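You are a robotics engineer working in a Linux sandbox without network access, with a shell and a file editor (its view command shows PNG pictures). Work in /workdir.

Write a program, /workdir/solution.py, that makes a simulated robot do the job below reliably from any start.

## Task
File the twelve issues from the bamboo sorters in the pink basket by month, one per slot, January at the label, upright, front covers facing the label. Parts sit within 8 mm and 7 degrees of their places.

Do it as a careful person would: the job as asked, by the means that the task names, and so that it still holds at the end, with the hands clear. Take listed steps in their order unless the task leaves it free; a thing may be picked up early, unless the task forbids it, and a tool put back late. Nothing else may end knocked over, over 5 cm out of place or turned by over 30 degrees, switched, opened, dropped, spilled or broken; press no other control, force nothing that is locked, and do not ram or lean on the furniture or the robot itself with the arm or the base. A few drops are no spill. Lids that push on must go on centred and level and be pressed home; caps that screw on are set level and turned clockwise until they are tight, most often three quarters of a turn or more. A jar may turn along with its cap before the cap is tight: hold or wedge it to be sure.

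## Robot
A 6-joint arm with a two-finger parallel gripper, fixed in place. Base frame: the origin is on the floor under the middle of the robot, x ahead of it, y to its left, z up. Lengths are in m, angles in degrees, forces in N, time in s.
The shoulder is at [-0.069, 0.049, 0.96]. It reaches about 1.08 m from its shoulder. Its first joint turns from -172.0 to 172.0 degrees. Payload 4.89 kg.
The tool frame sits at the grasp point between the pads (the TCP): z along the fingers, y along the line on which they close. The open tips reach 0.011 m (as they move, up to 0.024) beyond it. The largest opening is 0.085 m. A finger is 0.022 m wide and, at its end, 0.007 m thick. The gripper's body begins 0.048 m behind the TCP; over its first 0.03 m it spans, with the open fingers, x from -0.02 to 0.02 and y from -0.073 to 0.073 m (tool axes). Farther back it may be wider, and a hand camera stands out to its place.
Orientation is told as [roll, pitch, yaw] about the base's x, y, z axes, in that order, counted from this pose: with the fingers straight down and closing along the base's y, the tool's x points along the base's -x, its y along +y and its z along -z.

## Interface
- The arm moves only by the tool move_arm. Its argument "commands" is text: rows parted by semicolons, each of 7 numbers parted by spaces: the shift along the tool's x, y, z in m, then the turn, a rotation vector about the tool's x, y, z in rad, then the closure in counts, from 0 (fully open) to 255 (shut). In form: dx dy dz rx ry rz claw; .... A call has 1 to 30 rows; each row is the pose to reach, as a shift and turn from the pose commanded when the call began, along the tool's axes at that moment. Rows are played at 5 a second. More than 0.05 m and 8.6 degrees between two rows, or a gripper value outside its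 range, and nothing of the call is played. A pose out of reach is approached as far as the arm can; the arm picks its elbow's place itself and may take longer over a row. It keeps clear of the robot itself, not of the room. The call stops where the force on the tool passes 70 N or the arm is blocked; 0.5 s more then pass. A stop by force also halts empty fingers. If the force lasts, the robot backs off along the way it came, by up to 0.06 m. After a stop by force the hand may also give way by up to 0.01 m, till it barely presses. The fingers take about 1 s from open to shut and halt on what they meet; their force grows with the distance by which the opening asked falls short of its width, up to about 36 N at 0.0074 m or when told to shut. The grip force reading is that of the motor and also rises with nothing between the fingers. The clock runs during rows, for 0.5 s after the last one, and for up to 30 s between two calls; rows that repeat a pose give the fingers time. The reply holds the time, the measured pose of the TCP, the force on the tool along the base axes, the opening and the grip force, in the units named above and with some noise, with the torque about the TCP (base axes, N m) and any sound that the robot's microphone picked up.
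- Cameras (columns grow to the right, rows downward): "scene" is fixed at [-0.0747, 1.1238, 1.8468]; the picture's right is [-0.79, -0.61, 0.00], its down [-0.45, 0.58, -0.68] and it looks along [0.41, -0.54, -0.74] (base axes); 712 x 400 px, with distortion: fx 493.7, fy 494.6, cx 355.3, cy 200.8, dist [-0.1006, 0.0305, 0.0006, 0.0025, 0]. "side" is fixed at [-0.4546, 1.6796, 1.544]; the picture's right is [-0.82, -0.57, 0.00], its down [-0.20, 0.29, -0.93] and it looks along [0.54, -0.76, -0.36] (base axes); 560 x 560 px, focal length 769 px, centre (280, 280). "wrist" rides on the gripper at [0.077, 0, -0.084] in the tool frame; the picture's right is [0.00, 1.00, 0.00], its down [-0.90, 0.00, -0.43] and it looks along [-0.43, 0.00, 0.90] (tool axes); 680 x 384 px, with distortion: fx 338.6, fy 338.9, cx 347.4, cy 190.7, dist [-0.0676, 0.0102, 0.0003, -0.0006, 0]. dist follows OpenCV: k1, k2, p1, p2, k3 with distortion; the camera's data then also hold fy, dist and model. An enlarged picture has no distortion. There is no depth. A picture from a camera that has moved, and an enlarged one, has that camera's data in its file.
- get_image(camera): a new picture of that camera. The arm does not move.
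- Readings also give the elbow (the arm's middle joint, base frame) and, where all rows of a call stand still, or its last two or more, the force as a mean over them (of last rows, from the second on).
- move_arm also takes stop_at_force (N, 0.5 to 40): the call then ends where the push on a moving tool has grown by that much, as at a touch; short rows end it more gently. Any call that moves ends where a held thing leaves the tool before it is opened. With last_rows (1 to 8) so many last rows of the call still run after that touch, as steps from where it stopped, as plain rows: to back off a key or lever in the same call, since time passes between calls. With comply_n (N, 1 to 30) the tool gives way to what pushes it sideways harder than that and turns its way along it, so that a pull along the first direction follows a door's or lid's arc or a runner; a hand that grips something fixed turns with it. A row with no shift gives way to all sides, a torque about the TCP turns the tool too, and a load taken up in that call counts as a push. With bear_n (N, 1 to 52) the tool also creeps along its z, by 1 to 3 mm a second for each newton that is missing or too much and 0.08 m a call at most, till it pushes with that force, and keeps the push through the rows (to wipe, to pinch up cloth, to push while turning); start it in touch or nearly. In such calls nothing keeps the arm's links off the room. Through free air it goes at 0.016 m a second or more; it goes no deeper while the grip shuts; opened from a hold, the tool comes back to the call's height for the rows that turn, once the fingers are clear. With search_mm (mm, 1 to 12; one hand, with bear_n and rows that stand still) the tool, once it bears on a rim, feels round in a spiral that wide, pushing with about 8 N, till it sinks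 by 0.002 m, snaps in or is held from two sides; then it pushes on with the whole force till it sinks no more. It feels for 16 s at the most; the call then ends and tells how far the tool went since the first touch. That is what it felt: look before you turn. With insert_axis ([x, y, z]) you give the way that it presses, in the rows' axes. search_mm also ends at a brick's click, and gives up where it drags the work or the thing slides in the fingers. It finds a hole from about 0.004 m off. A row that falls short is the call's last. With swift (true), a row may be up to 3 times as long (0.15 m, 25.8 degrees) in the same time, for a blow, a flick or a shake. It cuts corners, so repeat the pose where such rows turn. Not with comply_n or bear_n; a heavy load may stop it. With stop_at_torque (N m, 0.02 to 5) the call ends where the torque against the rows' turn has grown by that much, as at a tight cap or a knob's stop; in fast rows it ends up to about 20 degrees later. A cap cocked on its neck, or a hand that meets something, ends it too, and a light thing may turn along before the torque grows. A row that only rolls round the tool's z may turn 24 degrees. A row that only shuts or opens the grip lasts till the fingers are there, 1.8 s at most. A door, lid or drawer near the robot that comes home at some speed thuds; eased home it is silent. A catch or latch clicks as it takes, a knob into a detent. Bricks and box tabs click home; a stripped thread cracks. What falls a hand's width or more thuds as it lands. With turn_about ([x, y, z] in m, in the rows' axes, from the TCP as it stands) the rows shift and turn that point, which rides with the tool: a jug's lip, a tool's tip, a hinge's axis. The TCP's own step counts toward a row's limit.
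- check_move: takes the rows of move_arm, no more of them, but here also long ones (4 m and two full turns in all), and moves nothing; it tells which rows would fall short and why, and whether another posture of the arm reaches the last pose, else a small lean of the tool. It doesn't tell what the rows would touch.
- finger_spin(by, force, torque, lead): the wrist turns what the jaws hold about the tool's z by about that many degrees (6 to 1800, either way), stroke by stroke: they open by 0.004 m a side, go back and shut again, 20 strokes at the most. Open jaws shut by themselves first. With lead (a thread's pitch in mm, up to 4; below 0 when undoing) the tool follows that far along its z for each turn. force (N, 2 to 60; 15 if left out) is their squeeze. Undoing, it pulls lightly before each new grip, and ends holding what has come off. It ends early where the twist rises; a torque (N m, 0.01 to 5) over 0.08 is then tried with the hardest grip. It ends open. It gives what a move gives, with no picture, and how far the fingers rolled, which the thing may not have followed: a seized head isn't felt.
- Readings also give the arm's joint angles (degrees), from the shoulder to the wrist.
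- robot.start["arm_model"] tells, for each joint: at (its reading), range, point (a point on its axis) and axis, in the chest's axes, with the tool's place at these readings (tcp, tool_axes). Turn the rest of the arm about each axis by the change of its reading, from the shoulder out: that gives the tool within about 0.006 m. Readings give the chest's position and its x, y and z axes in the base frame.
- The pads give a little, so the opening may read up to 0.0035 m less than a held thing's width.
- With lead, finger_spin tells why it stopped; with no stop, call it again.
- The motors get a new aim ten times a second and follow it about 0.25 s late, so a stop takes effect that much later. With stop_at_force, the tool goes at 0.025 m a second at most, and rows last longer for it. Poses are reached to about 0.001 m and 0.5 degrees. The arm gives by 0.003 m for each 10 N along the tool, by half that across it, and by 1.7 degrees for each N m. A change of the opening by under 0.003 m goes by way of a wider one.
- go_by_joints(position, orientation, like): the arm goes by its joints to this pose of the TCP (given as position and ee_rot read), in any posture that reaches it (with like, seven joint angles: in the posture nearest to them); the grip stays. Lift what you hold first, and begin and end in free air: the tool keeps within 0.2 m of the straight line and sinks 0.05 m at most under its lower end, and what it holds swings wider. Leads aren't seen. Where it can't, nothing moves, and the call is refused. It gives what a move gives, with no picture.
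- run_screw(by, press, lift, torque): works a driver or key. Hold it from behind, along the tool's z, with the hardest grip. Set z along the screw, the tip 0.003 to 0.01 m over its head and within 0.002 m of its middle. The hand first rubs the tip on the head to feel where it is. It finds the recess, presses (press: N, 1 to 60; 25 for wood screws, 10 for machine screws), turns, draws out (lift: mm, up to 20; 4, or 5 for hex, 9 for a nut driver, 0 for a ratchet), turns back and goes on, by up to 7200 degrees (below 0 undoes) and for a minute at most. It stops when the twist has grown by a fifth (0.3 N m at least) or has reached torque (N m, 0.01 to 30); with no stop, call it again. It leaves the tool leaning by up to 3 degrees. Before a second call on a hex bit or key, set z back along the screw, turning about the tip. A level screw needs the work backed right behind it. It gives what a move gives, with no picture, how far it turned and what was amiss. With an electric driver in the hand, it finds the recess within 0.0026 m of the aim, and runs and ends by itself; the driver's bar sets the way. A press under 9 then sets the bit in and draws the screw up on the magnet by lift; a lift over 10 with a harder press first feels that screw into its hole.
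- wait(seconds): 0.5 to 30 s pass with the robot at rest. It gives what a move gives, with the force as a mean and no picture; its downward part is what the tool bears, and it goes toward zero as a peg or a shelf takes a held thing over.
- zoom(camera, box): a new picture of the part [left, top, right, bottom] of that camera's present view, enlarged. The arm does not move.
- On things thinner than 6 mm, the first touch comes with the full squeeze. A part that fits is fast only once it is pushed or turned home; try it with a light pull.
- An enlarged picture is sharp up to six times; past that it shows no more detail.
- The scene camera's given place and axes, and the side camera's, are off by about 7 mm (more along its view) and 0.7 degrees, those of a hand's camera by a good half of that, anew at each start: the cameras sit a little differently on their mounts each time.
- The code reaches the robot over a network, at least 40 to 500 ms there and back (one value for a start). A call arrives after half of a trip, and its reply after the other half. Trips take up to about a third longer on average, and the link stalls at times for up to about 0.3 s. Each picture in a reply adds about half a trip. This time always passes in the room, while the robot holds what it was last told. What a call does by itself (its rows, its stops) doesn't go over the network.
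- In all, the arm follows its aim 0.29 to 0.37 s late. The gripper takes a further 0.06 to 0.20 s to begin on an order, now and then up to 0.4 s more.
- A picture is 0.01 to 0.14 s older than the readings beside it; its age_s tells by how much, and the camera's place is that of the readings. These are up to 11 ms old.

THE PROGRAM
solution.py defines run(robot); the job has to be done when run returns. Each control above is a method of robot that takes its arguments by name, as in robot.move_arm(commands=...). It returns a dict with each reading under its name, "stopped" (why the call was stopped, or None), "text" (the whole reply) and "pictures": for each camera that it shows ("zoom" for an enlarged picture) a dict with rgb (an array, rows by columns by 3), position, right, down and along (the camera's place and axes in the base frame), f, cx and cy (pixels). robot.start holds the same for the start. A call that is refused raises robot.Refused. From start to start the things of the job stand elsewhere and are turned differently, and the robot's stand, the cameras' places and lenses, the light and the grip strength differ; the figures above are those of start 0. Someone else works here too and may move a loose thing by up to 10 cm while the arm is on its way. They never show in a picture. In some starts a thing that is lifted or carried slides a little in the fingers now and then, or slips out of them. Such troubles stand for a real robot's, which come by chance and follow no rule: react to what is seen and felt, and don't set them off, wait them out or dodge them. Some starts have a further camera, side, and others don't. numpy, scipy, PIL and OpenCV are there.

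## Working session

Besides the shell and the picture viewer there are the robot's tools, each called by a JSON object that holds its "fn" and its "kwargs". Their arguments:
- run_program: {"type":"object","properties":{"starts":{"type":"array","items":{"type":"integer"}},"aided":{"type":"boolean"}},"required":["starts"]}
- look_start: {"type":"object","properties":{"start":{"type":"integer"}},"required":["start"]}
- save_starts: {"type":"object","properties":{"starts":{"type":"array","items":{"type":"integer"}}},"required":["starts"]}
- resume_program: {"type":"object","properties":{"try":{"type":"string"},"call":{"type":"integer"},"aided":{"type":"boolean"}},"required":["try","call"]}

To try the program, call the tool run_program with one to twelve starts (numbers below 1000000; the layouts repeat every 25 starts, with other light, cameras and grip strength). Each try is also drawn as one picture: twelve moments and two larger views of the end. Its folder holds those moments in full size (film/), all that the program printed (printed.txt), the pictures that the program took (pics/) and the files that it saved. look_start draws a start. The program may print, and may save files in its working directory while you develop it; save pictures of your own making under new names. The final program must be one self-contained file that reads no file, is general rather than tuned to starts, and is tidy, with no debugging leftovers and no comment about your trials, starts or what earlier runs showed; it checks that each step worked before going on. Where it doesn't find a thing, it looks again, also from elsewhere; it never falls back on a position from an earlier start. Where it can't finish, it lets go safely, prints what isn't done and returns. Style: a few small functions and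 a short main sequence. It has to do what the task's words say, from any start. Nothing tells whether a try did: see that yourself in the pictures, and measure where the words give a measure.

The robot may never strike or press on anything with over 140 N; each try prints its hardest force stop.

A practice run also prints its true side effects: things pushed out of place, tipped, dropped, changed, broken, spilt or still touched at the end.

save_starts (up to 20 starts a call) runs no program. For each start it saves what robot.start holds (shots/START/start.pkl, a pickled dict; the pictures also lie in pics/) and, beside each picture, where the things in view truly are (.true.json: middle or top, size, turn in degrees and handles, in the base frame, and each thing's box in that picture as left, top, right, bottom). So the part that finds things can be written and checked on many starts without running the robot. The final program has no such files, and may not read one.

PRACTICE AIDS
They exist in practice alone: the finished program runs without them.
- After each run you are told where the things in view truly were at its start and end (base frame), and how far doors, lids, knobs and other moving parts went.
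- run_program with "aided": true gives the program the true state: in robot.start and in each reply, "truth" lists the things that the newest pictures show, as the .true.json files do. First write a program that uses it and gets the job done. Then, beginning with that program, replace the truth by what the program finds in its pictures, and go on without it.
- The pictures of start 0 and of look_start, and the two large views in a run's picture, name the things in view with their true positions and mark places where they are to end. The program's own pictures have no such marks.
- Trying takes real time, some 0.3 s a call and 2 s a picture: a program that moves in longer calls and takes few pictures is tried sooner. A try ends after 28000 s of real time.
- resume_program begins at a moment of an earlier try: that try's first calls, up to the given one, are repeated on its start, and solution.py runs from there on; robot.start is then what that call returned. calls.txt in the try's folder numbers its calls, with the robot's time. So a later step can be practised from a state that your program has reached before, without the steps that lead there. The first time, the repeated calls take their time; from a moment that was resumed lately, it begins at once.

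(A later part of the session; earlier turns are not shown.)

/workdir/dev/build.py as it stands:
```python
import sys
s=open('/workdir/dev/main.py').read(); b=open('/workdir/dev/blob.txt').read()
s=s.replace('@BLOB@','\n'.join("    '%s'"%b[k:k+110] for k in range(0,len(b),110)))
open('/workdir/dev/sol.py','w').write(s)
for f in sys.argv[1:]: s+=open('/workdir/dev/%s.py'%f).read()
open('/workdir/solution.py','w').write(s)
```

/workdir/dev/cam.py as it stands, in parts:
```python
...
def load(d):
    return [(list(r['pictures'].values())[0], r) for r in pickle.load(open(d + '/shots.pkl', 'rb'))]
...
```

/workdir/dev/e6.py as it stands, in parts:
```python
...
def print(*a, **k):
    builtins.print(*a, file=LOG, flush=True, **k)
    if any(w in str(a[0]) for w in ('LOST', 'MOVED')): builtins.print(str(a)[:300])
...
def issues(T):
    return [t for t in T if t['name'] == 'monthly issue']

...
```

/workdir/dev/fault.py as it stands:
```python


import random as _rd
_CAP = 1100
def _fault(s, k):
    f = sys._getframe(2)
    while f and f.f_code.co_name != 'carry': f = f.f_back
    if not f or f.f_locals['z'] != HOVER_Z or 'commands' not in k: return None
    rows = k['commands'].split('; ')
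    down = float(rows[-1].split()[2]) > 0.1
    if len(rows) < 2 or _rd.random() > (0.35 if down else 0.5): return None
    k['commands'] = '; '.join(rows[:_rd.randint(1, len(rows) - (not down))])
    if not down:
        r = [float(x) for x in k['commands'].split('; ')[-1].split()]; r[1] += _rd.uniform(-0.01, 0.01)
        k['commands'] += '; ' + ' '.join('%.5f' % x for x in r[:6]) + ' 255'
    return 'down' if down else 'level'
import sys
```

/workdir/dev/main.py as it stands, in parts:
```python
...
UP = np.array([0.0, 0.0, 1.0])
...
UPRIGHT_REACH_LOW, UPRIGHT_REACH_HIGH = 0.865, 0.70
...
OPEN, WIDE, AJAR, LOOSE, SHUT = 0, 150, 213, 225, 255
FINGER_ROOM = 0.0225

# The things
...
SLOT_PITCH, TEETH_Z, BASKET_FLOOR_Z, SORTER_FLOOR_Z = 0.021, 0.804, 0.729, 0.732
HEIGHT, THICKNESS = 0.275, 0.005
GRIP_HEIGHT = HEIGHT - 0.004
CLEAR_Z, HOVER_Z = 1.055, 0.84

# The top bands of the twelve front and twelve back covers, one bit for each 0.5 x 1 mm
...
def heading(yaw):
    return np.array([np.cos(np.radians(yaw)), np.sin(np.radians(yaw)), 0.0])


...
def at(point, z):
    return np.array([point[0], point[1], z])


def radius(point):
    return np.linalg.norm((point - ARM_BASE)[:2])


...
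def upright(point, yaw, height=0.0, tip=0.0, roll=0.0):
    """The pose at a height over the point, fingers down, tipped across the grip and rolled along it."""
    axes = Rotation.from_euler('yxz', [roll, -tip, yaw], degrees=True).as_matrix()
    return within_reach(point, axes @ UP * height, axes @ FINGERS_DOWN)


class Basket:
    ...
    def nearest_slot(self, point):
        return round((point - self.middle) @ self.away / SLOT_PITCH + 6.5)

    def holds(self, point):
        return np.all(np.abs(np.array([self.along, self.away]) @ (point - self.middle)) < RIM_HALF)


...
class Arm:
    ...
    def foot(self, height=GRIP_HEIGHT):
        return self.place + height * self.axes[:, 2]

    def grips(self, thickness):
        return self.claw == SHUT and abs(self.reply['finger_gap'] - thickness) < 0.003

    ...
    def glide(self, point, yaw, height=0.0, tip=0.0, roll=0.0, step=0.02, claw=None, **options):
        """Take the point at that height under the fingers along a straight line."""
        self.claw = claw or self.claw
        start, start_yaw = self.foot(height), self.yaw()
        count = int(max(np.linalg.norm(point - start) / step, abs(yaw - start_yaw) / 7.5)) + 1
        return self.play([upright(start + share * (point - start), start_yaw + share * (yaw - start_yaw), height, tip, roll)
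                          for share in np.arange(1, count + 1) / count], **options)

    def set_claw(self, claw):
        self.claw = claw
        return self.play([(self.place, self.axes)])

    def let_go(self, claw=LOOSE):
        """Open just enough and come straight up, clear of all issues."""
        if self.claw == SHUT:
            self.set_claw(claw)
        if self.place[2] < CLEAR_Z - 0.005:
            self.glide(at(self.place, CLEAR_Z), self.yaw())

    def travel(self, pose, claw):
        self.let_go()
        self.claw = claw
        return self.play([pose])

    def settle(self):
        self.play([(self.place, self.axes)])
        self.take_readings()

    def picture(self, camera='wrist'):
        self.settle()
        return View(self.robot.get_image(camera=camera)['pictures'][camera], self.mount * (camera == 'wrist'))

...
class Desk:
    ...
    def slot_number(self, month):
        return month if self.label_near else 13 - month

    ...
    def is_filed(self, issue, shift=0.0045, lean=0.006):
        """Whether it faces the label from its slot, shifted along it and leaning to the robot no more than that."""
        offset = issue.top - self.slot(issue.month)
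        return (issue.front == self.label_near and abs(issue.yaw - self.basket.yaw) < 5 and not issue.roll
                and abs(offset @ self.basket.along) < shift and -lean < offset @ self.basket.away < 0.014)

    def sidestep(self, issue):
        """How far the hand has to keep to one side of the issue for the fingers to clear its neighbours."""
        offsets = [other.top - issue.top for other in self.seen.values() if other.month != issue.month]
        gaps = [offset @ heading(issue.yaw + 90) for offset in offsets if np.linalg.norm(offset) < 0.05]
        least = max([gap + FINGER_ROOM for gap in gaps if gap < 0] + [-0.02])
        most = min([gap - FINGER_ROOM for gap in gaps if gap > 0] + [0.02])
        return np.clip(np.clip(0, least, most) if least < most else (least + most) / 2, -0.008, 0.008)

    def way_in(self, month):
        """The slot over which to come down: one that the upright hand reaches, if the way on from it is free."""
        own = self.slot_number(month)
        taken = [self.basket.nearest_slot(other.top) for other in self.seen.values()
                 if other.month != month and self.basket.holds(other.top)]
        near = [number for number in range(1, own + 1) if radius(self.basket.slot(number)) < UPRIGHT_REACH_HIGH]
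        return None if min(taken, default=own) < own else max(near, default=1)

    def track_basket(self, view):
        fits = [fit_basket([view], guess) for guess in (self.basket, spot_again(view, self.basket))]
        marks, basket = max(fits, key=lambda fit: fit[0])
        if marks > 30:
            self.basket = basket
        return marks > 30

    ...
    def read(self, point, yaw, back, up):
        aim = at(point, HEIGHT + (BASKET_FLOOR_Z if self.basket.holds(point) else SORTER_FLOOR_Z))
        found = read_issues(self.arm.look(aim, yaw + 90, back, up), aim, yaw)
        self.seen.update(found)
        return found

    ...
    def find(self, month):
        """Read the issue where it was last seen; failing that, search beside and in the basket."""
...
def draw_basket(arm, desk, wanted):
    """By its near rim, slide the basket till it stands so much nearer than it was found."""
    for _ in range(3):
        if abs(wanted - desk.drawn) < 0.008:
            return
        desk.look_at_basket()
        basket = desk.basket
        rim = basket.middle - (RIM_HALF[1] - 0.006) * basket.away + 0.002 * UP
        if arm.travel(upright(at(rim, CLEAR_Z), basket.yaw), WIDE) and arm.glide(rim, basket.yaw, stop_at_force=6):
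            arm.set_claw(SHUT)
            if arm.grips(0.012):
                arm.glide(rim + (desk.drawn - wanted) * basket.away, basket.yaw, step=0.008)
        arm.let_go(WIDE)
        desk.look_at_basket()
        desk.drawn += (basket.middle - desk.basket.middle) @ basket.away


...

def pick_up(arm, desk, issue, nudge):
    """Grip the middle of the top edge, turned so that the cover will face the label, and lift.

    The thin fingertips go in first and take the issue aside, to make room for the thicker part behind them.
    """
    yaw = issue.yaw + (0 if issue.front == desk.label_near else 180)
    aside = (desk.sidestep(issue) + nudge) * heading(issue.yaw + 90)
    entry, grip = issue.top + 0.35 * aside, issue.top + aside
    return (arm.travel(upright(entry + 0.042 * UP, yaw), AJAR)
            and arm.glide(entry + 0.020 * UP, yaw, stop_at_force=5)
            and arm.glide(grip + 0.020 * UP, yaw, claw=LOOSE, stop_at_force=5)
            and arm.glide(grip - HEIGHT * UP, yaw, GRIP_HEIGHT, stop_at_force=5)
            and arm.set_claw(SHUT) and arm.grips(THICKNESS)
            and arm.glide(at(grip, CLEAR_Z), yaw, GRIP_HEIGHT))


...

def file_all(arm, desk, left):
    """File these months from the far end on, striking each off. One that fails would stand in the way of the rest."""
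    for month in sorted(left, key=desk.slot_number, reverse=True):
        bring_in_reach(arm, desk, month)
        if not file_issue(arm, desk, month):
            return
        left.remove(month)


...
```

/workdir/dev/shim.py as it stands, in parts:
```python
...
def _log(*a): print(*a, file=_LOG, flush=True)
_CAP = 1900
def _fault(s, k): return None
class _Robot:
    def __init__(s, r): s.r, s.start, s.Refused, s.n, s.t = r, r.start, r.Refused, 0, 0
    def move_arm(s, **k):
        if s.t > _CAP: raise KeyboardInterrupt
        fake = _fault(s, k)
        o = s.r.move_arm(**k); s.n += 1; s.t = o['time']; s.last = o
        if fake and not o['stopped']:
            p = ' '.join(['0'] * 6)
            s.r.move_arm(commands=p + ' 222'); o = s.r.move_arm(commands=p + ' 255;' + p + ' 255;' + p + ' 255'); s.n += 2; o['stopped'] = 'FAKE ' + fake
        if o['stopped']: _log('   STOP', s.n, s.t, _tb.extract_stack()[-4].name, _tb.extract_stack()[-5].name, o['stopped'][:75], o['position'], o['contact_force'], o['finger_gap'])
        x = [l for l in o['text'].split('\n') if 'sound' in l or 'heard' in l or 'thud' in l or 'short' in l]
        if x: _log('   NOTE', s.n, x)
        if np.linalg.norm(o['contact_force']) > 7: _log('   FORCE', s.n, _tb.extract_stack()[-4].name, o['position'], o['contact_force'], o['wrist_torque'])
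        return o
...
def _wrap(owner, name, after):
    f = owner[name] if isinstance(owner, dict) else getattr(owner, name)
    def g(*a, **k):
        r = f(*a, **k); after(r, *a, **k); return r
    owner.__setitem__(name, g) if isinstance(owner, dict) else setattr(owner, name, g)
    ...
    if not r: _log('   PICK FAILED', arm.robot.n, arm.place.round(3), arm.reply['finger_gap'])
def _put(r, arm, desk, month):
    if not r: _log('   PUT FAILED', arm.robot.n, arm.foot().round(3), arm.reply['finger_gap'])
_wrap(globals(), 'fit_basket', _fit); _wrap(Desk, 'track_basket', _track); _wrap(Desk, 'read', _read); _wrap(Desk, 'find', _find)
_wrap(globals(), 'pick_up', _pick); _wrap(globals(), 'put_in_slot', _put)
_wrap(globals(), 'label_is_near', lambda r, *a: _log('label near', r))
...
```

```bash
cd /workdir && for s in 50 51 52 53 54 55 56 57 58 59 60 61; do echo "== $s"; grep -v '^   read\|^   basket\|^END\|^label\|^calib\|drawn\|PUT FAILED' runs/011_start$s/log.txt | grep -A2 "FAKE\|held thing\|PICK F\|FORCE" | grep -v "^--\|NOTE" | sed "s/| vs.*//; s/'name': 'monthly issue', //; s/'size': [^]]*\], //; s/stopped in row/row/; s/the force on the tool changed by as much as was asked; th//;s/the held thing left the tool; the commanded pose is now/SLIP/" | cut -c1-130; done
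```

```text
== 50
   STOP 46 94.0 carry put_in_slot FAKE level [0.6185, 0.6134, 1.1118] [0.0, 0.6, 1.0] 0.0
MISSING 12 [{'centre': [0.525, 0.507, 0.813], 'yaw': -42.0, 'tilt': 86, 'foot_top_z': [0.8, 0.825]}]
== 51
   STOP 65 164.6 carry put_in_slot FAKE down [0.5206, 0.4985, 1.3067] [0.4, -0.4, -0.5] 0.0001
month 12 t180 f 0.76 IN u -172.3 v 10.8 yaw -0.5 OFF 
   STOP 85 207.1 carry put_in_slot FAKE down [0.5256, 0.5052, 1.2677] [0.1, -0.3, 1.4] 0.0
month 12 t223 f 0.74 IN u -165.9 v -0.9 yaw 0.0 OFF 
month 12 t274 f 0.78 IN u -0.1 v -2.0 yaw -0.5 ok 
   FORCE 121 draw_basket [0.47, 0.453, 0.8203] [-6.0, -4.9, 3.1] [0.54, -0.36, 0.01]
month 11 t316 b 0.85 
   STOP 135 331.2 pick_up g row 8: SLIP t [0.356, 0.699, 1.1088] [0.4, -0.2, 0.8] 0.0
   PICK FAILED 135 [0.356 0.699 1.109] 0.0
month 11 t344 b 0.91 
month 11 t399 f 0.74 IN u 2.1 v -0.0 yaw 0.0 ok 
   STOP 180 441.0 carry put_in_slot FAKE down [0.5258, 0.503, 1.1695] [0.5, -0.5, 0.3] 0.0
month 10 t458 f 0.76 IN u -139.2 v 12.5 yaw 0.0 OFF 
   STOP 203 490.2 carry put_in_slot FAKE level [0.6259, 0.5951, 1.1113] [-0.2, -0.4, -0.1] 0.0
MISSING 10 [{'centre': [0.52, 0.497, 0.815], 'yaw': -47.0, 'tilt': 85, 'foot_top_z': [0.8, 0.83]}]
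== 52
   STOP 47 89.7 carry put_in_slot FAKE level [0.5527, 0.5253, 1.1103] [0.1, -0.9, -0.2] 0.0001
month 12 t104 f 0.71 IN u -112.0 v 8.5 yaw -0.5 OFF 
   STOP 67 127.8 carry put_in_slot FAKE down [0.5318, 0.5049, 1.2286] [0.4, -0.3, -1.4] 0.0
month 12 t142 f 0.76 IN u -125.3 v 7.1 yaw 0.0 OFF 
   STOP 85 164.4 carry put_in_slot row 3: SLIP t [0.5239, 0.4974, 1.3123] [1.2, 1.9, -1.1] 0.0
month 12 t177 f 0.71 IN u -125.5 v 12.1 yaw -0.5 OFF 
   STOP 105 198.4 carry put_in_slot FAKE down [0.5249, 0.4986, 1.3084] [0.2, -0.1, -0.5] 0.0
month 12 t212 f 0.78 IN u -117.9 v 5.8 yaw -0.5 OFF 
month 12 t255 f 0.73 IN u 0.4 v 2.0 yaw -0.5 ok 
   STOP 178 346.2 carry put_in_slot FAKE level [0.5711, 0.5459, 1.1123] [0.4, -0.8, -1.3] 0.0002
MISSING 10 [{'centre': [0.595, 0.571, 0.934], 'yaw': -46.0, 'tilt': 15, 'foot_top_z': [0.8, 1.067]}]
== 53
   STOP 43 74.0 carry put_in_slot FAKE down [0.5743, 0.4511, 1.3073] [0.2, -0.4, 0.1] 0.0
month 12 t88 f 0.75 IN u -138.4 v 13.9 yaw -0.5 OFF 
   STOP 56 103.2 pick_up g row 13: SLIP  [0.5969, 0.453, 1.2188] [-0.4, 0.5, 0.9] 0.0001
   PICK FAILED 56 [0.597 0.453 1.219] 0.0001
MISSING 12 [{'centre': [0.708, 0.557, 0.819], 'yaw': -47.0, 'tilt': 83, 'foot_top_z': [0.8, 0.837]}]
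== 54
   STOP 83 189.2 carry put_in_slot FAKE level [0.661, 0.522, 1.112] [0.0, -0.3, -0.6] 0.0
month 11 t204 f 0.76 IN u -46.7 v 14.7 yaw -0.5 OFF 
   STOP 106 234.3 carry put_in_slot FAKE level [0.6688, 0.53, 1.1116] [0.0, -0.5, 0.5] 0.0
month 11 t249 f 0.74 IN u -18.8 v 0.4 yaw -0.5 OFF 
   STOP 119 266.3 pick_up g row 17: SLIP  [0.6296, 0.497, 1.2894] [-2.0, -1.0, 2.0] 0.0003
   PICK FAILED 119 [0.63  0.497 1.289] 0.0003
month 11 t277 f 0.74 IN u -19.2 v -2.4 yaw -0.5 OFF 
   STOP 132 292.0 pick_up g row 7: SLIP t [0.6764, 0.5379, 1.0942] [0.3, 1.0, -2.0] 0.0
   PICK FAILED 132 [0.676 0.538 1.094] 0.0
month 11 t302 f 0.75 IN u -13.2 v -1.6 yaw -0.5 OFF 
   STOP 145 320.4 pick_up g row 17: SLIP  [0.6241, 0.4951, 1.3163] [0.9, 0.3, 0.6] 0.0
   PICK FAILED 145 [0.624 0.495 1.316] 0.0
month 11 t331 f 0.72 IN u -25.0 v -5.5 yaw -0.5 OFF 
   STOP 168 362.1 carry put_in_slot FAKE level [0.6355, 0.4974, 1.1104] [-0.4, -1.0, 0.7] 0.0
MISSING 11 [{'centre': [0.677, 0.538, 0.912], 'yaw': -46.0, 'tilt': 21, 'foot_top_z': [0.783, 1.041]}]
   FORCE 215 draw_basket [0.5543, 0.4201, 0.8199] [-5.5, -4.5, 1.4] [0.36, -0.3, 0.12]
== 55
   STOP 43 88.0 carry put_in_slot FAKE down [0.449, 0.5574, 1.2878] [-0.6, -0.1, 0.2] 0.0
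month 12 t103 f 0.73 IN u -110.9 v -12.5 yaw -0.5 OFF 
   STOP 66 131.4 carry put_in_slot FAKE level [0.4853, 0.5851, 1.1113] [0.4, -0.1, -0.2] 0.0
month 12 t145 f 0.73 IN u -57.2 v 10.9 yaw -0.5 OFF 
month 12 t189 f 0.78 IN u -0.6 v -2.0 yaw 0.0 ok 
   STOP 111 224.1 carry put_in_slot FAKE down [0.4494, 0.557, 1.2872] [0.7, 0.3, 0.3] 0.0001
month 11 t238 f 0.73 IN u -78.0 v -2.4 yaw -0.5 OFF 
month 11 t279 f 0.73 IN u -0.7 v 4.0 yaw 0.0 ok 
   STOP 159 320.0 carry put_in_slot FAKE level [0.4691, 0.5729, 1.1119] [0.2, 0.1, 0.0] 0.0003
month 10 t333 f 0.70 IN u -41.6 v -3.5 yaw -0.5 OFF 
   STOP 182 362.3 carry put_in_slot FAKE level [0.4925, 0.5938, 1.1112] [-0.2, -0.6, 0.5] 0.0
MISSING 10 [{'centre': [0.51, 0.606, 0.937], 'yaw': -50.0, 'tilt': 9, 'foot_top_z': [0.801, 1.073]}]
== 56
   STOP 46 89.3 carry put_in_slot FAKE level [0.602, 0.5459, 1.1111] [0.3, -0.4, 0.0] 0.0
month 12 t103 f 0.71 IN u -91.1 v -9.0 yaw -0.5 OFF 
   STOP 69 133.4 carry put_in_slot FAKE level [0.6063, 0.5478, 1.1118] [0.3, -0.7, 0.1] 0.0001
month 12 t149 f 0.73 IN u -90.3 v 12.5 yaw -0.5 OFF 
   STOP 79 158.4 pick_up g row 1:  [0.6065, 0.5309, 1.0249] [2.1, 2.0, -0.8] 0.0099
   PICK FAILED 79 [0.606 0.531 1.025] 0.0099
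month 12 t164 f 0.78 IN u -92.3 v 12.2 yaw -0.5 OFF 
month 12 t209 f 0.75 IN u -0.3 v -1.0 yaw -0.5 ok 
   STOP 124 250.0 carry put_in_slot FAKE level [0.5934, 0.537, 1.1103] [-0.4, -0.2, -0.2] 0.0003
month 11 t265 f 0.72 IN u -75.9 v 7.0 yaw -0.5 OFF 
   STOP 144 289.0 carry put_in_slot FAKE down [0.5407, 0.4907, 1.2471] [-0.2, -0.2, 0.4] 0.0
month 11 t302 f 0.77 IN u -146.5 v -12.1 yaw -0.5 OFF 
   STOP 165 332.2 carry put_in_slot row 8: SLIP t [0.6212, 0.5615, 1.1107] [1.2, 1.2, -1.1] 0.0
month 11 t359 f 0.79 IN u -125.6 v 12.3 yaw -0.5 OFF 
   STOP 194 388.9 carry put_in_slot FAKE level [0.6019, 0.5472, 1.1112] [-0.7, -0.3, 0.4] 0.0
month 11 t403 f 0.73 IN u -62.9 v -12.8 yaw 0.0 OFF 
   STOP 217 433.5 carry put_in_slot FAKE level [0.6286, 0.5701, 1.1107] [0.1, -0.6, 0.2] 0.0001
MISSING 11 [{'centre': [0.523, 0.468, 0.815], 'yaw': -47.0, 'tilt': 85, 'foot_top_z': [0.8, 0.83]}]
== 57
   STOP 49 97.0 carry put_in_slot FAKE level [0.5567, 0.5881, 1.1119] [-0.3, 0.0, 0.1] 0.0
MISSING 12 [{'centre': [0.662, 0.698, 0.789], 'yaw': -44.0, 'tilt': 108, 'foot_top_z': [0.745, 0.833]}]
== 58
   STOP 69 155.5 carry put_in_slot FAKE level [0.5401, 0.5744, 1.1107] [-0.7, 0.8, 0.0] 0.0
month 12 t170 f 0.69 IN u -112.3 v 12.0 yaw 0.0 OFF 
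month 12 t214 f 0.68 IN u -0.5 v -1.0 yaw -1.0 ok 
   STOP 114 250.9 carry put_in_slot FAKE down [0.4958, 0.5277, 1.189] [-0.6, 0.2, 0.4] 0.0
month 11 t264 f 0.78 IN u -147.4 v 12.9 yaw -0.5 OFF 
   STOP 137 293.8 carry put_in_slot FAKE level [0.5905, 0.6289, 1.1103] [-0.7, -0.6, -0.5] 0.0
MISSING 11 [{'centre': [0.488, 0.521, 0.814], 'yaw': -43.0, 'tilt': 85, 'foot_top_z': [0.8, 0.827]}]
   STOP 182 437.5 draw_basket g row 11: the force on the tool changed by as much as was asked; t [0.431, 0.4589, 0.8476] [0.2, 0.1
== 59
   STOP 46 100.4 carry put_in_slot FAKE level [0.589, 0.4841, 1.1134] [-0.4, 0.2, -0.1] 0.0
month 12 t117 f 0.67 IN u -141.0 v 0.3 yaw -0.5 OFF 
   STOP 69 150.2 carry put_in_slot FAKE level [0.6349, 0.5236, 1.1105] [-0.2, -1.0, 0.7] 0.0001
month 12 t166 f 0.76 IN u -75.9 v 10.5 yaw -0.5 OFF 
   STOP 89 193.8 carry put_in_slot FAKE down [0.5704, 0.4623, 1.2867] [0.4, 0.3, 0.8] 0.0
month 12 t210 f 0.73 IN u -160.3 v -5.4 yaw -0.5 OFF 
   STOP 100 221.8 pick_up g row 2:  [0.5768, 0.4736, 1.0185] [-1.5, -0.6, -0.9] 0.0107
   PICK FAILED 100 [0.577 0.474 1.018] 0.0107
month 12 t228 f 0.76 IN u -158.4 v -6.3 yaw -0.5 OFF 
   STOP 120 257.8 carry put_in_slot FAKE level [0.6765, 0.5653, 1.1098] [-0.1, 0.0, 1.2] 0.0
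month 12 t274 f 0.73 IN u -14.5 v -5.9 yaw -0.5 OFF 
   STOP 140 302.4 carry put_in_slot FAKE down [0.5634, 0.4577, 1.3057] [-1.5, 0.0, 1.3] 0.0
month 12 t318 f 0.73 IN u -167.5 v -4.5 yaw -0.5 OFF 
month 12 t367 f 0.82 IN u 7.1 v 2.0 yaw 0.0 ok 
   STOP 207 454.9 carry put_in_slot FAKE down [0.5701, 0.4631, 1.2483] [0.2, -0.2, -1.0] 0.0
month 11 t470 f 0.82 IN u -145.7 v -5.7 yaw 0.0 OFF 
month 11 t517 f 0.84 IN u 7.4 v 2.0 yaw 0.0 ok 
   STOP 277 613.3 carry put_in_slot FAKE down [0.572, 0.4616, 1.1878] [0.0, -0.3, 0.6] 0.0
month 9 t628 f 0.82 IN u -103.2 v -10.4 yaw 0.0 OFF 
month 9 t674 f 0.77 IN u 0.5 v 1.0 yaw 0.0 ok 
   STOP 325 714.7 carry put_in_slot FAKE level [0.5937, 0.4862, 1.1117] [-0.4, 0.4, 0.1] 0.0
MISSING 8 [{'centre': [0.628, 0.521, 0.93], 'yaw': -47.0, 'tilt': 20, 'foot_top_z': [0.8, 1.06]}]
== 60
   FORCE 25 draw_basket [0.4478, 0.444, 0.8215] [4.2, 6.0, 0.4] [0.39, -0.17, -0.01]
month 12 t84 f 0.84 
   STOP 55 110.2 carry put_in_slot FAKE down [0.5059, 0.5241, 1.2275] [-0.8, -0.5, 0.4] 0.0
month 12 t124 f 0.74 IN u -167.0 v -5.7 yaw -0.5 OFF 
   STOP 78 151.8 carry put_in_slot FAKE level [0.5754, 0.6157, 1.1119] [0.1, 0.3, -0.3] 0.0001
MISSING 12 [{'centre': [0.664, 0.738, 0.798], 'yaw': -36.0, 'tilt': 112, 'foot_top_z': [0.744, 0.851]}]
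   FORCE 125 draw_basket [0.4558, 0.451, 0.8235] [-3.9, -6.9, 2.1] [0.33, -0.21, 0.18]
== 61
   STOP 36 82.0 pick_up g row 7: SLIP t [0.6849, 0.3534, 1.1022] [0.3, 0.3, -1.6] 0.0
   PICK FAILED 36 [0.685 0.353 1.102] 0.0
month 12 t95 f 0.73 
   STOP 59 130.8 carry put_in_slot FAKE level [0.5545, 0.6217, 1.1116] [0.5, 0.5, 1.0] 0.0
month 12 t148 f 0.77 IN u -41.7 v 5.8 yaw -0.5 OFF 
   STOP 82 182.6 carry put_in_slot FAKE level [0.5533, 0.6212, 1.1106] [0.2, -0.4, -0.3] 0.0003
month 12 t198 f 0.77 IN u -41.6 v -12.3 yaw -0.5 OFF 
month 12 t248 f 0.75 IN u 0.2 v -2.0 yaw -0.5 ok 
   STOP 145 332.5 pick_up g row 10: SLIP  [0.6103, 0.2809, 1.1489] [0.4, -0.1, -0.5] 0.0001
   PICK FAILED 145 [0.61  0.281 1.149] 0.0001
month 10 t345 f 0.81 
   STOP 165 376.2 carry put_in_slot FAKE down [0.483, 0.5441, 1.2871] [0.0, -0.4, 0.5] 0.0001
month 10 t394 f 0.67 IN u -113.4 v 3.0 yaw 0.0 OFF 
   STOP 176 406.9 pick_up g row 2:  [0.4798, 0.5368, 1.0189] [2.4, 2.5, -0.7] 0.0109
   PICK FAILED 176 [0.48  0.537 1.019] 0.0109
month 10 t413 f 0.71 IN u -113.7 v 3.7 yaw -0.5 OFF 
   STOP 196 446.6 carry put_in_slot FAKE level [0.5485, 0.6173, 1.1107] [0.2, 0.8, 0.1] 0.0001
MISSING 10 [{'centre': [0.451, 0.508, 0.815], 'yaw': -42.0, 'tilt': 85, 'foot_top_z': [0.8, 0.83]}]
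```

```bash
cd /workdir && grep -h "lower put_in_slot.*force" runs/01[01]_*/log.txt | grep -v start9 | awk -F'[][]' '{split($2,a,","); if (a[3]<1.04) printf "%s", a[3]}'; echo; python3 - <<'EOF'
import sys,glob; sys.path.insert(0,'dev')
from cam import load
import numpy as np
for d in sorted(glob.glob('runs/011_*')):
    hi=[];lo=[]
    for p,r in load(d):
        if 'fits' in r and 'mount' in r and 'read' not in r and abs(p['right'][2])<0.4:
            t=[t for t in r['truth'] if t['name']=='slotted basket']
            if not t: continue
            t=t[0]; n,m,y=max(r['fits'],key=lambda f:f[0]); a=np.radians(y); al=np.array([np.cos(a),np.sin(a),0]); aw=np.array([-np.sin(a),np.cos(a),0])
            if np.dot(p['down'],al)>-0.7: continue
            e=(m-t['centre'])*1000
            (hi if p['position'][2]>1.3 else lo).append((n,e@aw,e@al,y-t['yaw']))
    f=lambda x:'n%d marks>=%d u %.1f..%.1f v %.1f..%.1f yaw %.1f..%.1f'%(len(x),min(k[0] for k in x),*[g([k[j] for k in x]) for j in (1,2,3) for g in (min,max)]) if x else '-'
    print(d[-2:],'HI',f(hi),'| LO',f(lo))
EOF
```

```text
 1.0056 1.0067 1.0071 1.0125 1.0019 1.0132 1.0038 1.0027 1.0039 1.0033 1.0034 1.0112 1.0056
50 HI - | LO -
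51 HI - | LO -
52 HI - | LO -
53 HI - | LO -
54 HI - | LO -
55 HI - | LO -
56 HI - | LO -
57 HI - | LO -
58 HI - | LO -
59 HI - | LO -
60 HI - | LO -
61 HI - | LO -
```

```bash
cd /workdir && cat > dev/t12.py <<'EOF'
import sys,glob; sys.path.insert(0,'dev')
from cam import load
import numpy as np
for d in sorted(glob.glob('runs/%s_*'%sys.argv[1])):
    hi=[];lo=[]
    for p,r in load(d):
        if 'fits' in r and 'mount' in r and 'read' not in r:
            t=[t for t in r['truth'] if t['name']=='slotted basket']
            if not t: continue
            t=t[0]; n,m,y=max(r['fits'],key=lambda f:f[0]); a=np.radians(y); al=np.array([np.cos(a),np.sin(a),0]); aw=np.array([-np.sin(a),np.cos(a),0])
            if abs(np.dot(p['right'],aw))<0.7: continue
            e=(m-t['centre'])*1000
            (hi if p['position'][2]>1.3 else lo).append((n,e@aw,e@al,y-t['yaw']))
    f=lambda x:'n%d marks>=%d u %.1f..%.1f v %.1f..%.1f yaw %.1f..%.1f'%(len(x),min(k[0] for k in x),*[g([k[j] for k in x]) for j in (1,2,3) for g in (min,max)]) if x else '-'
    print(d[-2:],'HI',f(hi),'| LO',f(lo))
EOF
python3 dev/t12.py 011; grep -h "   basket" runs/011_start59/log.txt | head -5
```

```text
50 HI n1 marks>=142 u -0.7..-0.7 v 1.0..1.0 yaw -0.3..-0.3 | LO n1 marks>=101 u 0.1..0.1 v 1.3..1.3 yaw -0.4..-0.4
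51 HI n6 marks>=107 u -1.9..-1.4 v -0.7..-0.4 yaw -0.8..-0.6 | LO n3 marks>=66 u -0.6..-0.3 v -0.7..-0.5 yaw -0.8..-0.6
52 HI n7 marks>=105 u -1.1..-0.7 v -1.1..-0.7 yaw 0.2..0.3 | LO n4 marks>=66 u -0.8..-0.6 v -0.8..-0.5 yaw 0.2..0.3
53 HI n1 marks>=137 u 0.3..0.3 v -1.5..-1.5 yaw 0.1..0.1 | LO -
54 HI n4 marks>=104 u -1.1..-0.7 v -2.3..-2.2 yaw 0.5..0.6 | LO n4 marks>=63 u -1.0..-0.8 v -1.3..-1.1 yaw 0.4..0.5
55 HI n7 marks>=105 u -1.3..-0.9 v -0.7..-0.1 yaw -0.1..0.0 | LO n5 marks>=63 u -1.1..-0.7 v -0.6..-0.0 yaw -0.2..0.0
56 HI n8 marks>=108 u -2.2..-1.5 v -1.0..-0.5 yaw 0.5..0.6 | LO n7 marks>=67 u -1.7..-1.4 v -1.0..-0.5 yaw 0.6..0.6
57 HI n1 marks>=129 u -1.4..-1.4 v 0.7..0.7 yaw -0.5..-0.5 | LO n1 marks>=84 u -0.8..-0.8 v 0.9..0.9 yaw -0.4..-0.4
58 HI n4 marks>=110 u 0.3..0.6 v 0.2..0.5 yaw -0.0..0.0 | LO n3 marks>=68 u 1.1..1.1 v 0.2..0.4 yaw 0.0..0.1
59 HI n13 marks>=106 u -1.2..-0.5 v -1.5..-1.0 yaw 0.6..0.7 | LO n9 marks>=57 u -1.2..-0.6 v -1.8..-1.0 yaw 0.6..0.7
60 HI n2 marks>=142 u -0.1..0.0 v -0.0..0.1 yaw -0.1..-0.0 | LO n1 marks>=102 u 0.2..0.2 v 0.9..0.9 yaw -0.1..-0.1
61 HI n6 marks>=100 u -0.8..-0.1 v -1.7..-1.5 yaw -0.1..-0.0 | LO n5 marks>=61 u -0.6..-0.3 v -1.6..-1.2 yaw -0.1..-0.1
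   basket 39 [143, 143] err u -1.0 v -1.5 yaw 0.6
   basket 43 [101, 101] err u -0.8 v -1.5 yaw 0.6
   basket 62 [141, 142] err u -0.9 v -1.2 yaw 0.7
   basket 66 [101, 102] err u -0.8 v -1.2 yaw 0.6
   basket 85 [144, 143] err u -1.2 v -1.3 yaw 0.7
```

```bash
cd /workdir && python3 - <<'EOF'
s=open('dev/main.py').read()
def rep(a,b):
    global s
    assert s.count(a)==1,(s.count(a),a)
    s=s.replace(a,b)
rep("CLEAR_Z, HOVER_Z = 1.055, 0.84\n","CLEAR_Z, HOVER_Z, SKIM_Z = 1.055, 0.84, 0.818\n")
a=s.index("    def way_in"); b=s.index("    def track_basket")
s=s[:a]+'''    def is_clear(self, month, number):
        """Whether no other issue stands from that slot to the month's own."""
        first, last = sorted((number, self.slot_number(month)))
        return not any(first <= self.basket.nearest_slot(other.top) <= last for other in self.seen.values()
                       if other.month != month and self.basket.holds(other.top))

    def way_in(self, month):
        """The slot over which to come down: its own, or a free one before it that the upright hand reaches."""
        own = self.slot_number(month)
        near = max([1] + [number for number in range(1, own + 1) if radius(self.basket.slot(number)) < UPRIGHT_REACH_HIGH])
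        return near if self.is_clear(month, near) else own

'''+s[b:]
a=s.index("def pick_up"); b=s.index("def file_all")
s=s[:a]+'''def grasp(arm, desk, issue, nudge):
    """Grip the middle of the top edge, turned so that the cover will face the label.

    The thin fingertips go in first and take the issue aside, to make room for the thicker part behind them.
    """
    yaw = issue.yaw + (0 if issue.front == desk.label_near else 180)
    aside = (desk.sidestep(issue) + nudge) * heading(issue.yaw + 90)
    entry, grip = issue.top + 0.35 * aside, issue.top + aside
    return (arm.travel(upright(entry + 0.042 * UP, yaw), AJAR)
            and arm.glide(entry + 0.020 * UP, yaw, stop_at_force=5)
            and arm.glide(grip + 0.020 * UP, yaw, claw=LOOSE, stop_at_force=5)
            and arm.glide(grip - 0.004 * UP, yaw, stop_at_force=5)
            and arm.set_claw(SHUT) and arm.grips(THICKNESS))


def carry(arm, point, z, yaw, tip=0.0, **options):
    """Take the foot of the issue to that height over the point, if it is still in the hand."""
    return arm.grips(THICKNESS) and arm.glide(at(point, z), yaw, GRIP_HEIGHT, tip, **options)


def lift(arm, z):
    return carry(arm, arm.foot(), z, arm.yaw())


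def lower(arm, floor, yaw, tip=0.0):
    """Feel the held issue down into a slot, trying a little to either side where it sticks."""
    for nudge in (0, 0.004, -0.004, 0.008, -0.008):
        aim = floor + nudge * heading(yaw + 90)
        if carry(arm, aim, min(arm.foot()[2], HOVER_Z), yaw, tip, stop_at_force=6):
            carry(arm, aim, floor[2], yaw, tip, stop_at_force=8)
        if arm.foot()[2] < TEETH_Z - 0.03:
            return arm.grips(THICKNESS)
        if arm.foot()[2] > HOVER_Z + 0.01 or not lift(arm, HOVER_Z):
            break
        arm.settle()
    return False


def bring_over(arm, desk, month):
    """Lift the issue over the others, and come down over a slot once the basket has been seen from there."""
    number = desk.way_in(month)
    return (lift(arm, CLEAR_Z)
            and carry(arm, desk.basket.slot(number), CLEAR_Z, desk.basket.yaw)
            and desk.track_basket(arm.picture())
            and carry(arm, desk.basket.slot(number), CLEAR_Z, desk.basket.yaw)
            and carry(arm, desk.basket.slot(number), HOVER_Z, desk.basket.yaw)
            and desk.track_basket(arm.picture()))


def skim(arm, desk, month):
    """Move on to the issue's own slot close over the teeth, or higher if it brushes them."""
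    return any(lift(arm, z) and carry(arm, desk.slot(month), z, desk.basket.yaw, stop_at_force=3) for z in (SKIM_Z, HOVER_Z))


def seat(arm, desk, month):
    """Go in tipped clear of the issue behind, straighten up, and set the issue down."""
    slot, yaw = desk.slot(month), desk.basket.yaw
    if not lower(arm, slot, yaw, tip=-1.2):
        return False
    carry(arm, slot, arm.foot()[2], yaw, tip=0.7)
    carry(arm, slot, slot[2], yaw, tip=0.7, stop_at_force=8)
    return True


def put_in_slot(arm, desk, issue):
    """Take the held issue to its slot by the shortest way that is free."""
    month, basket = issue.month, desk.basket
    if desk.is_filed(issue, shift=0.03):
        return lift(arm, BASKET_FLOOR_Z + 0.005) and seat(arm, desk, month)
    near = basket.holds(issue.top) and issue.front == desk.label_near and desk.is_clear(month, basket.nearest_slot(issue.top))
    return (near or bring_over(arm, desk, month)) and skim(arm, desk, month) and seat(arm, desk, month)


def put_back(arm, issue):
    """Return the held issue to where it was taken from."""
    yaw = issue.yaw + 180 * round((arm.yaw() - issue.yaw) / 180)
    return lift(arm, CLEAR_Z) and carry(arm, issue.top, CLEAR_Z, yaw) and lower(arm, issue.top - HEIGHT * UP, yaw)


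def file_issue(arm, desk, month):
    """Move the issue till it is seen to stand in its slot."""
    missed = refused = 0
    for _ in range(12):
        issue = desk.find(month)
        if not issue or desk.is_filed(issue) or refused == 2:
            return issue and desk.is_filed(issue)
        if not grasp(arm, desk, issue, nudge=(0, -0.005, 0.005)[missed % 3]):
            missed += 1
        elif put_in_slot(arm, desk, issue) or not arm.grips(THICKNESS):
            missed, yaw = 0, desk.basket.yaw if desk.basket.holds(arm.foot()) else issue.yaw
            desk.seen[month] = issue._replace(top=arm.foot() + HEIGHT * UP, yaw=yaw)
        else:
            refused += 1
            put_back(arm, issue)
        arm.let_go()
    return False


'''+s[b:]
open('dev/main.py','w').write(s)

s=open('dev/shim.py').read()
rep("_wrap(globals(), 'pick_up', _pick)","_wrap(globals(), 'grasp', _pick)")
rep("def _put(r, arm, desk, month):","def _put(r, arm, desk, issue):")
a=s.index("        if fake and not"); b=s.index("        if o['stopped']: _log")
s=s[:a]+'''        if fake:
            p = ' '.join(['0'] * 6); o = s.r.move_arm(commands=p + ' 255'); s.n += 1; o['stopped'] = 'FAKE ' + fake
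'''+s[b:]
rep("_tb.extract_stack()[-4].name, _tb.extract_stack()[-5].name, o['stopped'][:75]","_who(), o['stopped'].replace('stopped in ', '').replace('the force on the tool changed by as much as was asked', 'FORCE').replace('the held thing left the tool', 'SLIP').split(';')[0]")
rep("_log('   FORCE', s.n, _tb.extract_stack()[-4].name,","_log('   FORCE', s.n, _who(),")
rep("_CAP = 1900\n","""_CAP = 1900
def _who(): return '<'.join([f.name for f in _tb.extract_stack()[::-1] if f.name not in ('_who', '_fault', 'move_arm', 'play', 'glide', 'g', 'carry', '<genexpr>', '<lambda>')][:2])
""")
open('dev/shim.py','w').write(s)
open('dev/fault.py','w').write('''

import random as _rd
_CAP = 1000
def _fault(s, k):
    who = _who(); rows = [[float(x) for x in r.split()] for r in k['commands'].split('; ')]
    if len(rows) < 2: return None
    if who == 'skim<put_in_slot' and _rd.random() < 0.55:
        n = int(np.linalg.norm(rows[-1][:3]) / 0.004) + 1; cut = _rd.randint(0, n - 1); last = np.array(rows[-1])
        rows = [[*(last[:6] * (i + 1) / n), 255 if i < cut else 230] for i in [*range(cut % 3, n, 3), n - 1]]; name = 'level %d/%d' % (cut, n)
    elif who == 'lift<skim' and rows[-1][2] < -0.05 and _rd.random() < 0.3:
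        cut = _rd.randint(1, len(rows) - 1); rows = [r[:6] + [255 if i < cut else 230] for i, r in enumerate(rows)] + [rows[-1][:6] + [230]]; name = 'lift %d' % cut
    else: return None
    k['commands'] = '; '.join(' '.join('%.5f' % x for x in r[:6]) + ' %d' % r[6] for r in rows[:30])
    return name
''')
EOF
python3 dev/build.py shim fault && python3 -c "import solution"
```

```text
(no output)
```

```bash
cd /workdir && python3 - <<'EOF'
s=open('dev/main.py').read()
def rep(a,b):
    global s
    assert s.count(a)==1,(s.count(a),a)
    s=s.replace(a,b)
rep("            and arm.glide(grip - 0.004 * UP, yaw, stop_at_force=5)\n","            and arm.glide(grip - HEIGHT * UP, yaw, GRIP_HEIGHT, stop_at_force=5)\n")
rep("desk.basket.slot(number), HOVER_Z, desk.basket.yaw)","desk.basket.slot(number), HOVER_Z, desk.basket.yaw, stop_at_force=6)")
rep('''    def let_go(self, claw=LOOSE):
        """Open just enough and come straight up, clear of all issues."""
        if self.claw == SHUT:
            self.set_claw(claw)
''','''    def let_go(self):
        """Open just enough and come straight up, clear of all issues."""
        if self.claw == SHUT:
            self.set_claw(SHUT - COUNTS_PER_M * (self.reply['finger_gap'] + 0.0055))
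''')
rep("arm.let_go(WIDE)","arm.let_go()")
rep("FINGER_ROOM = 0.0225\n","COUNTS_PER_M, FINGER_ROOM = 3000, 0.0225\n")
open('dev/main.py','w').write(s)
EOF
python3 dev/build.py shim fault && python3 -c "import solution"
cat > dev/lg.sh <<'EOF'
# usage: lg.sh RUN  -> the unusual lines of each log
for d in /workdir/runs/$1_*; do echo "== ${d##*_}"; grep -v '^   read\|^   basket\|^END\|^label\|^calib\|drawn\|PUT FAILED\|FORCE [0-9]* draw\|NOTE.*thud\|PICK FAILED' $d/log.txt | grep -v "^month.*[0-9] | vs\|STOP.* \(seat\|lower\)<.*FORCE.*, 1.0[01][0-9]*\]" | grep -A1 "STOP\|FORCE\|OFF\|MISSING\|NOTE\|CAP\|sidestep" | grep -v "^--" | sed "s/| vs.*//; s/'name': 'monthly issue', //; s/'size': [^]]*\], //; s/^ *//" | cut -c1-${2:-125}; done
EOF
```

```text
(no output)
```

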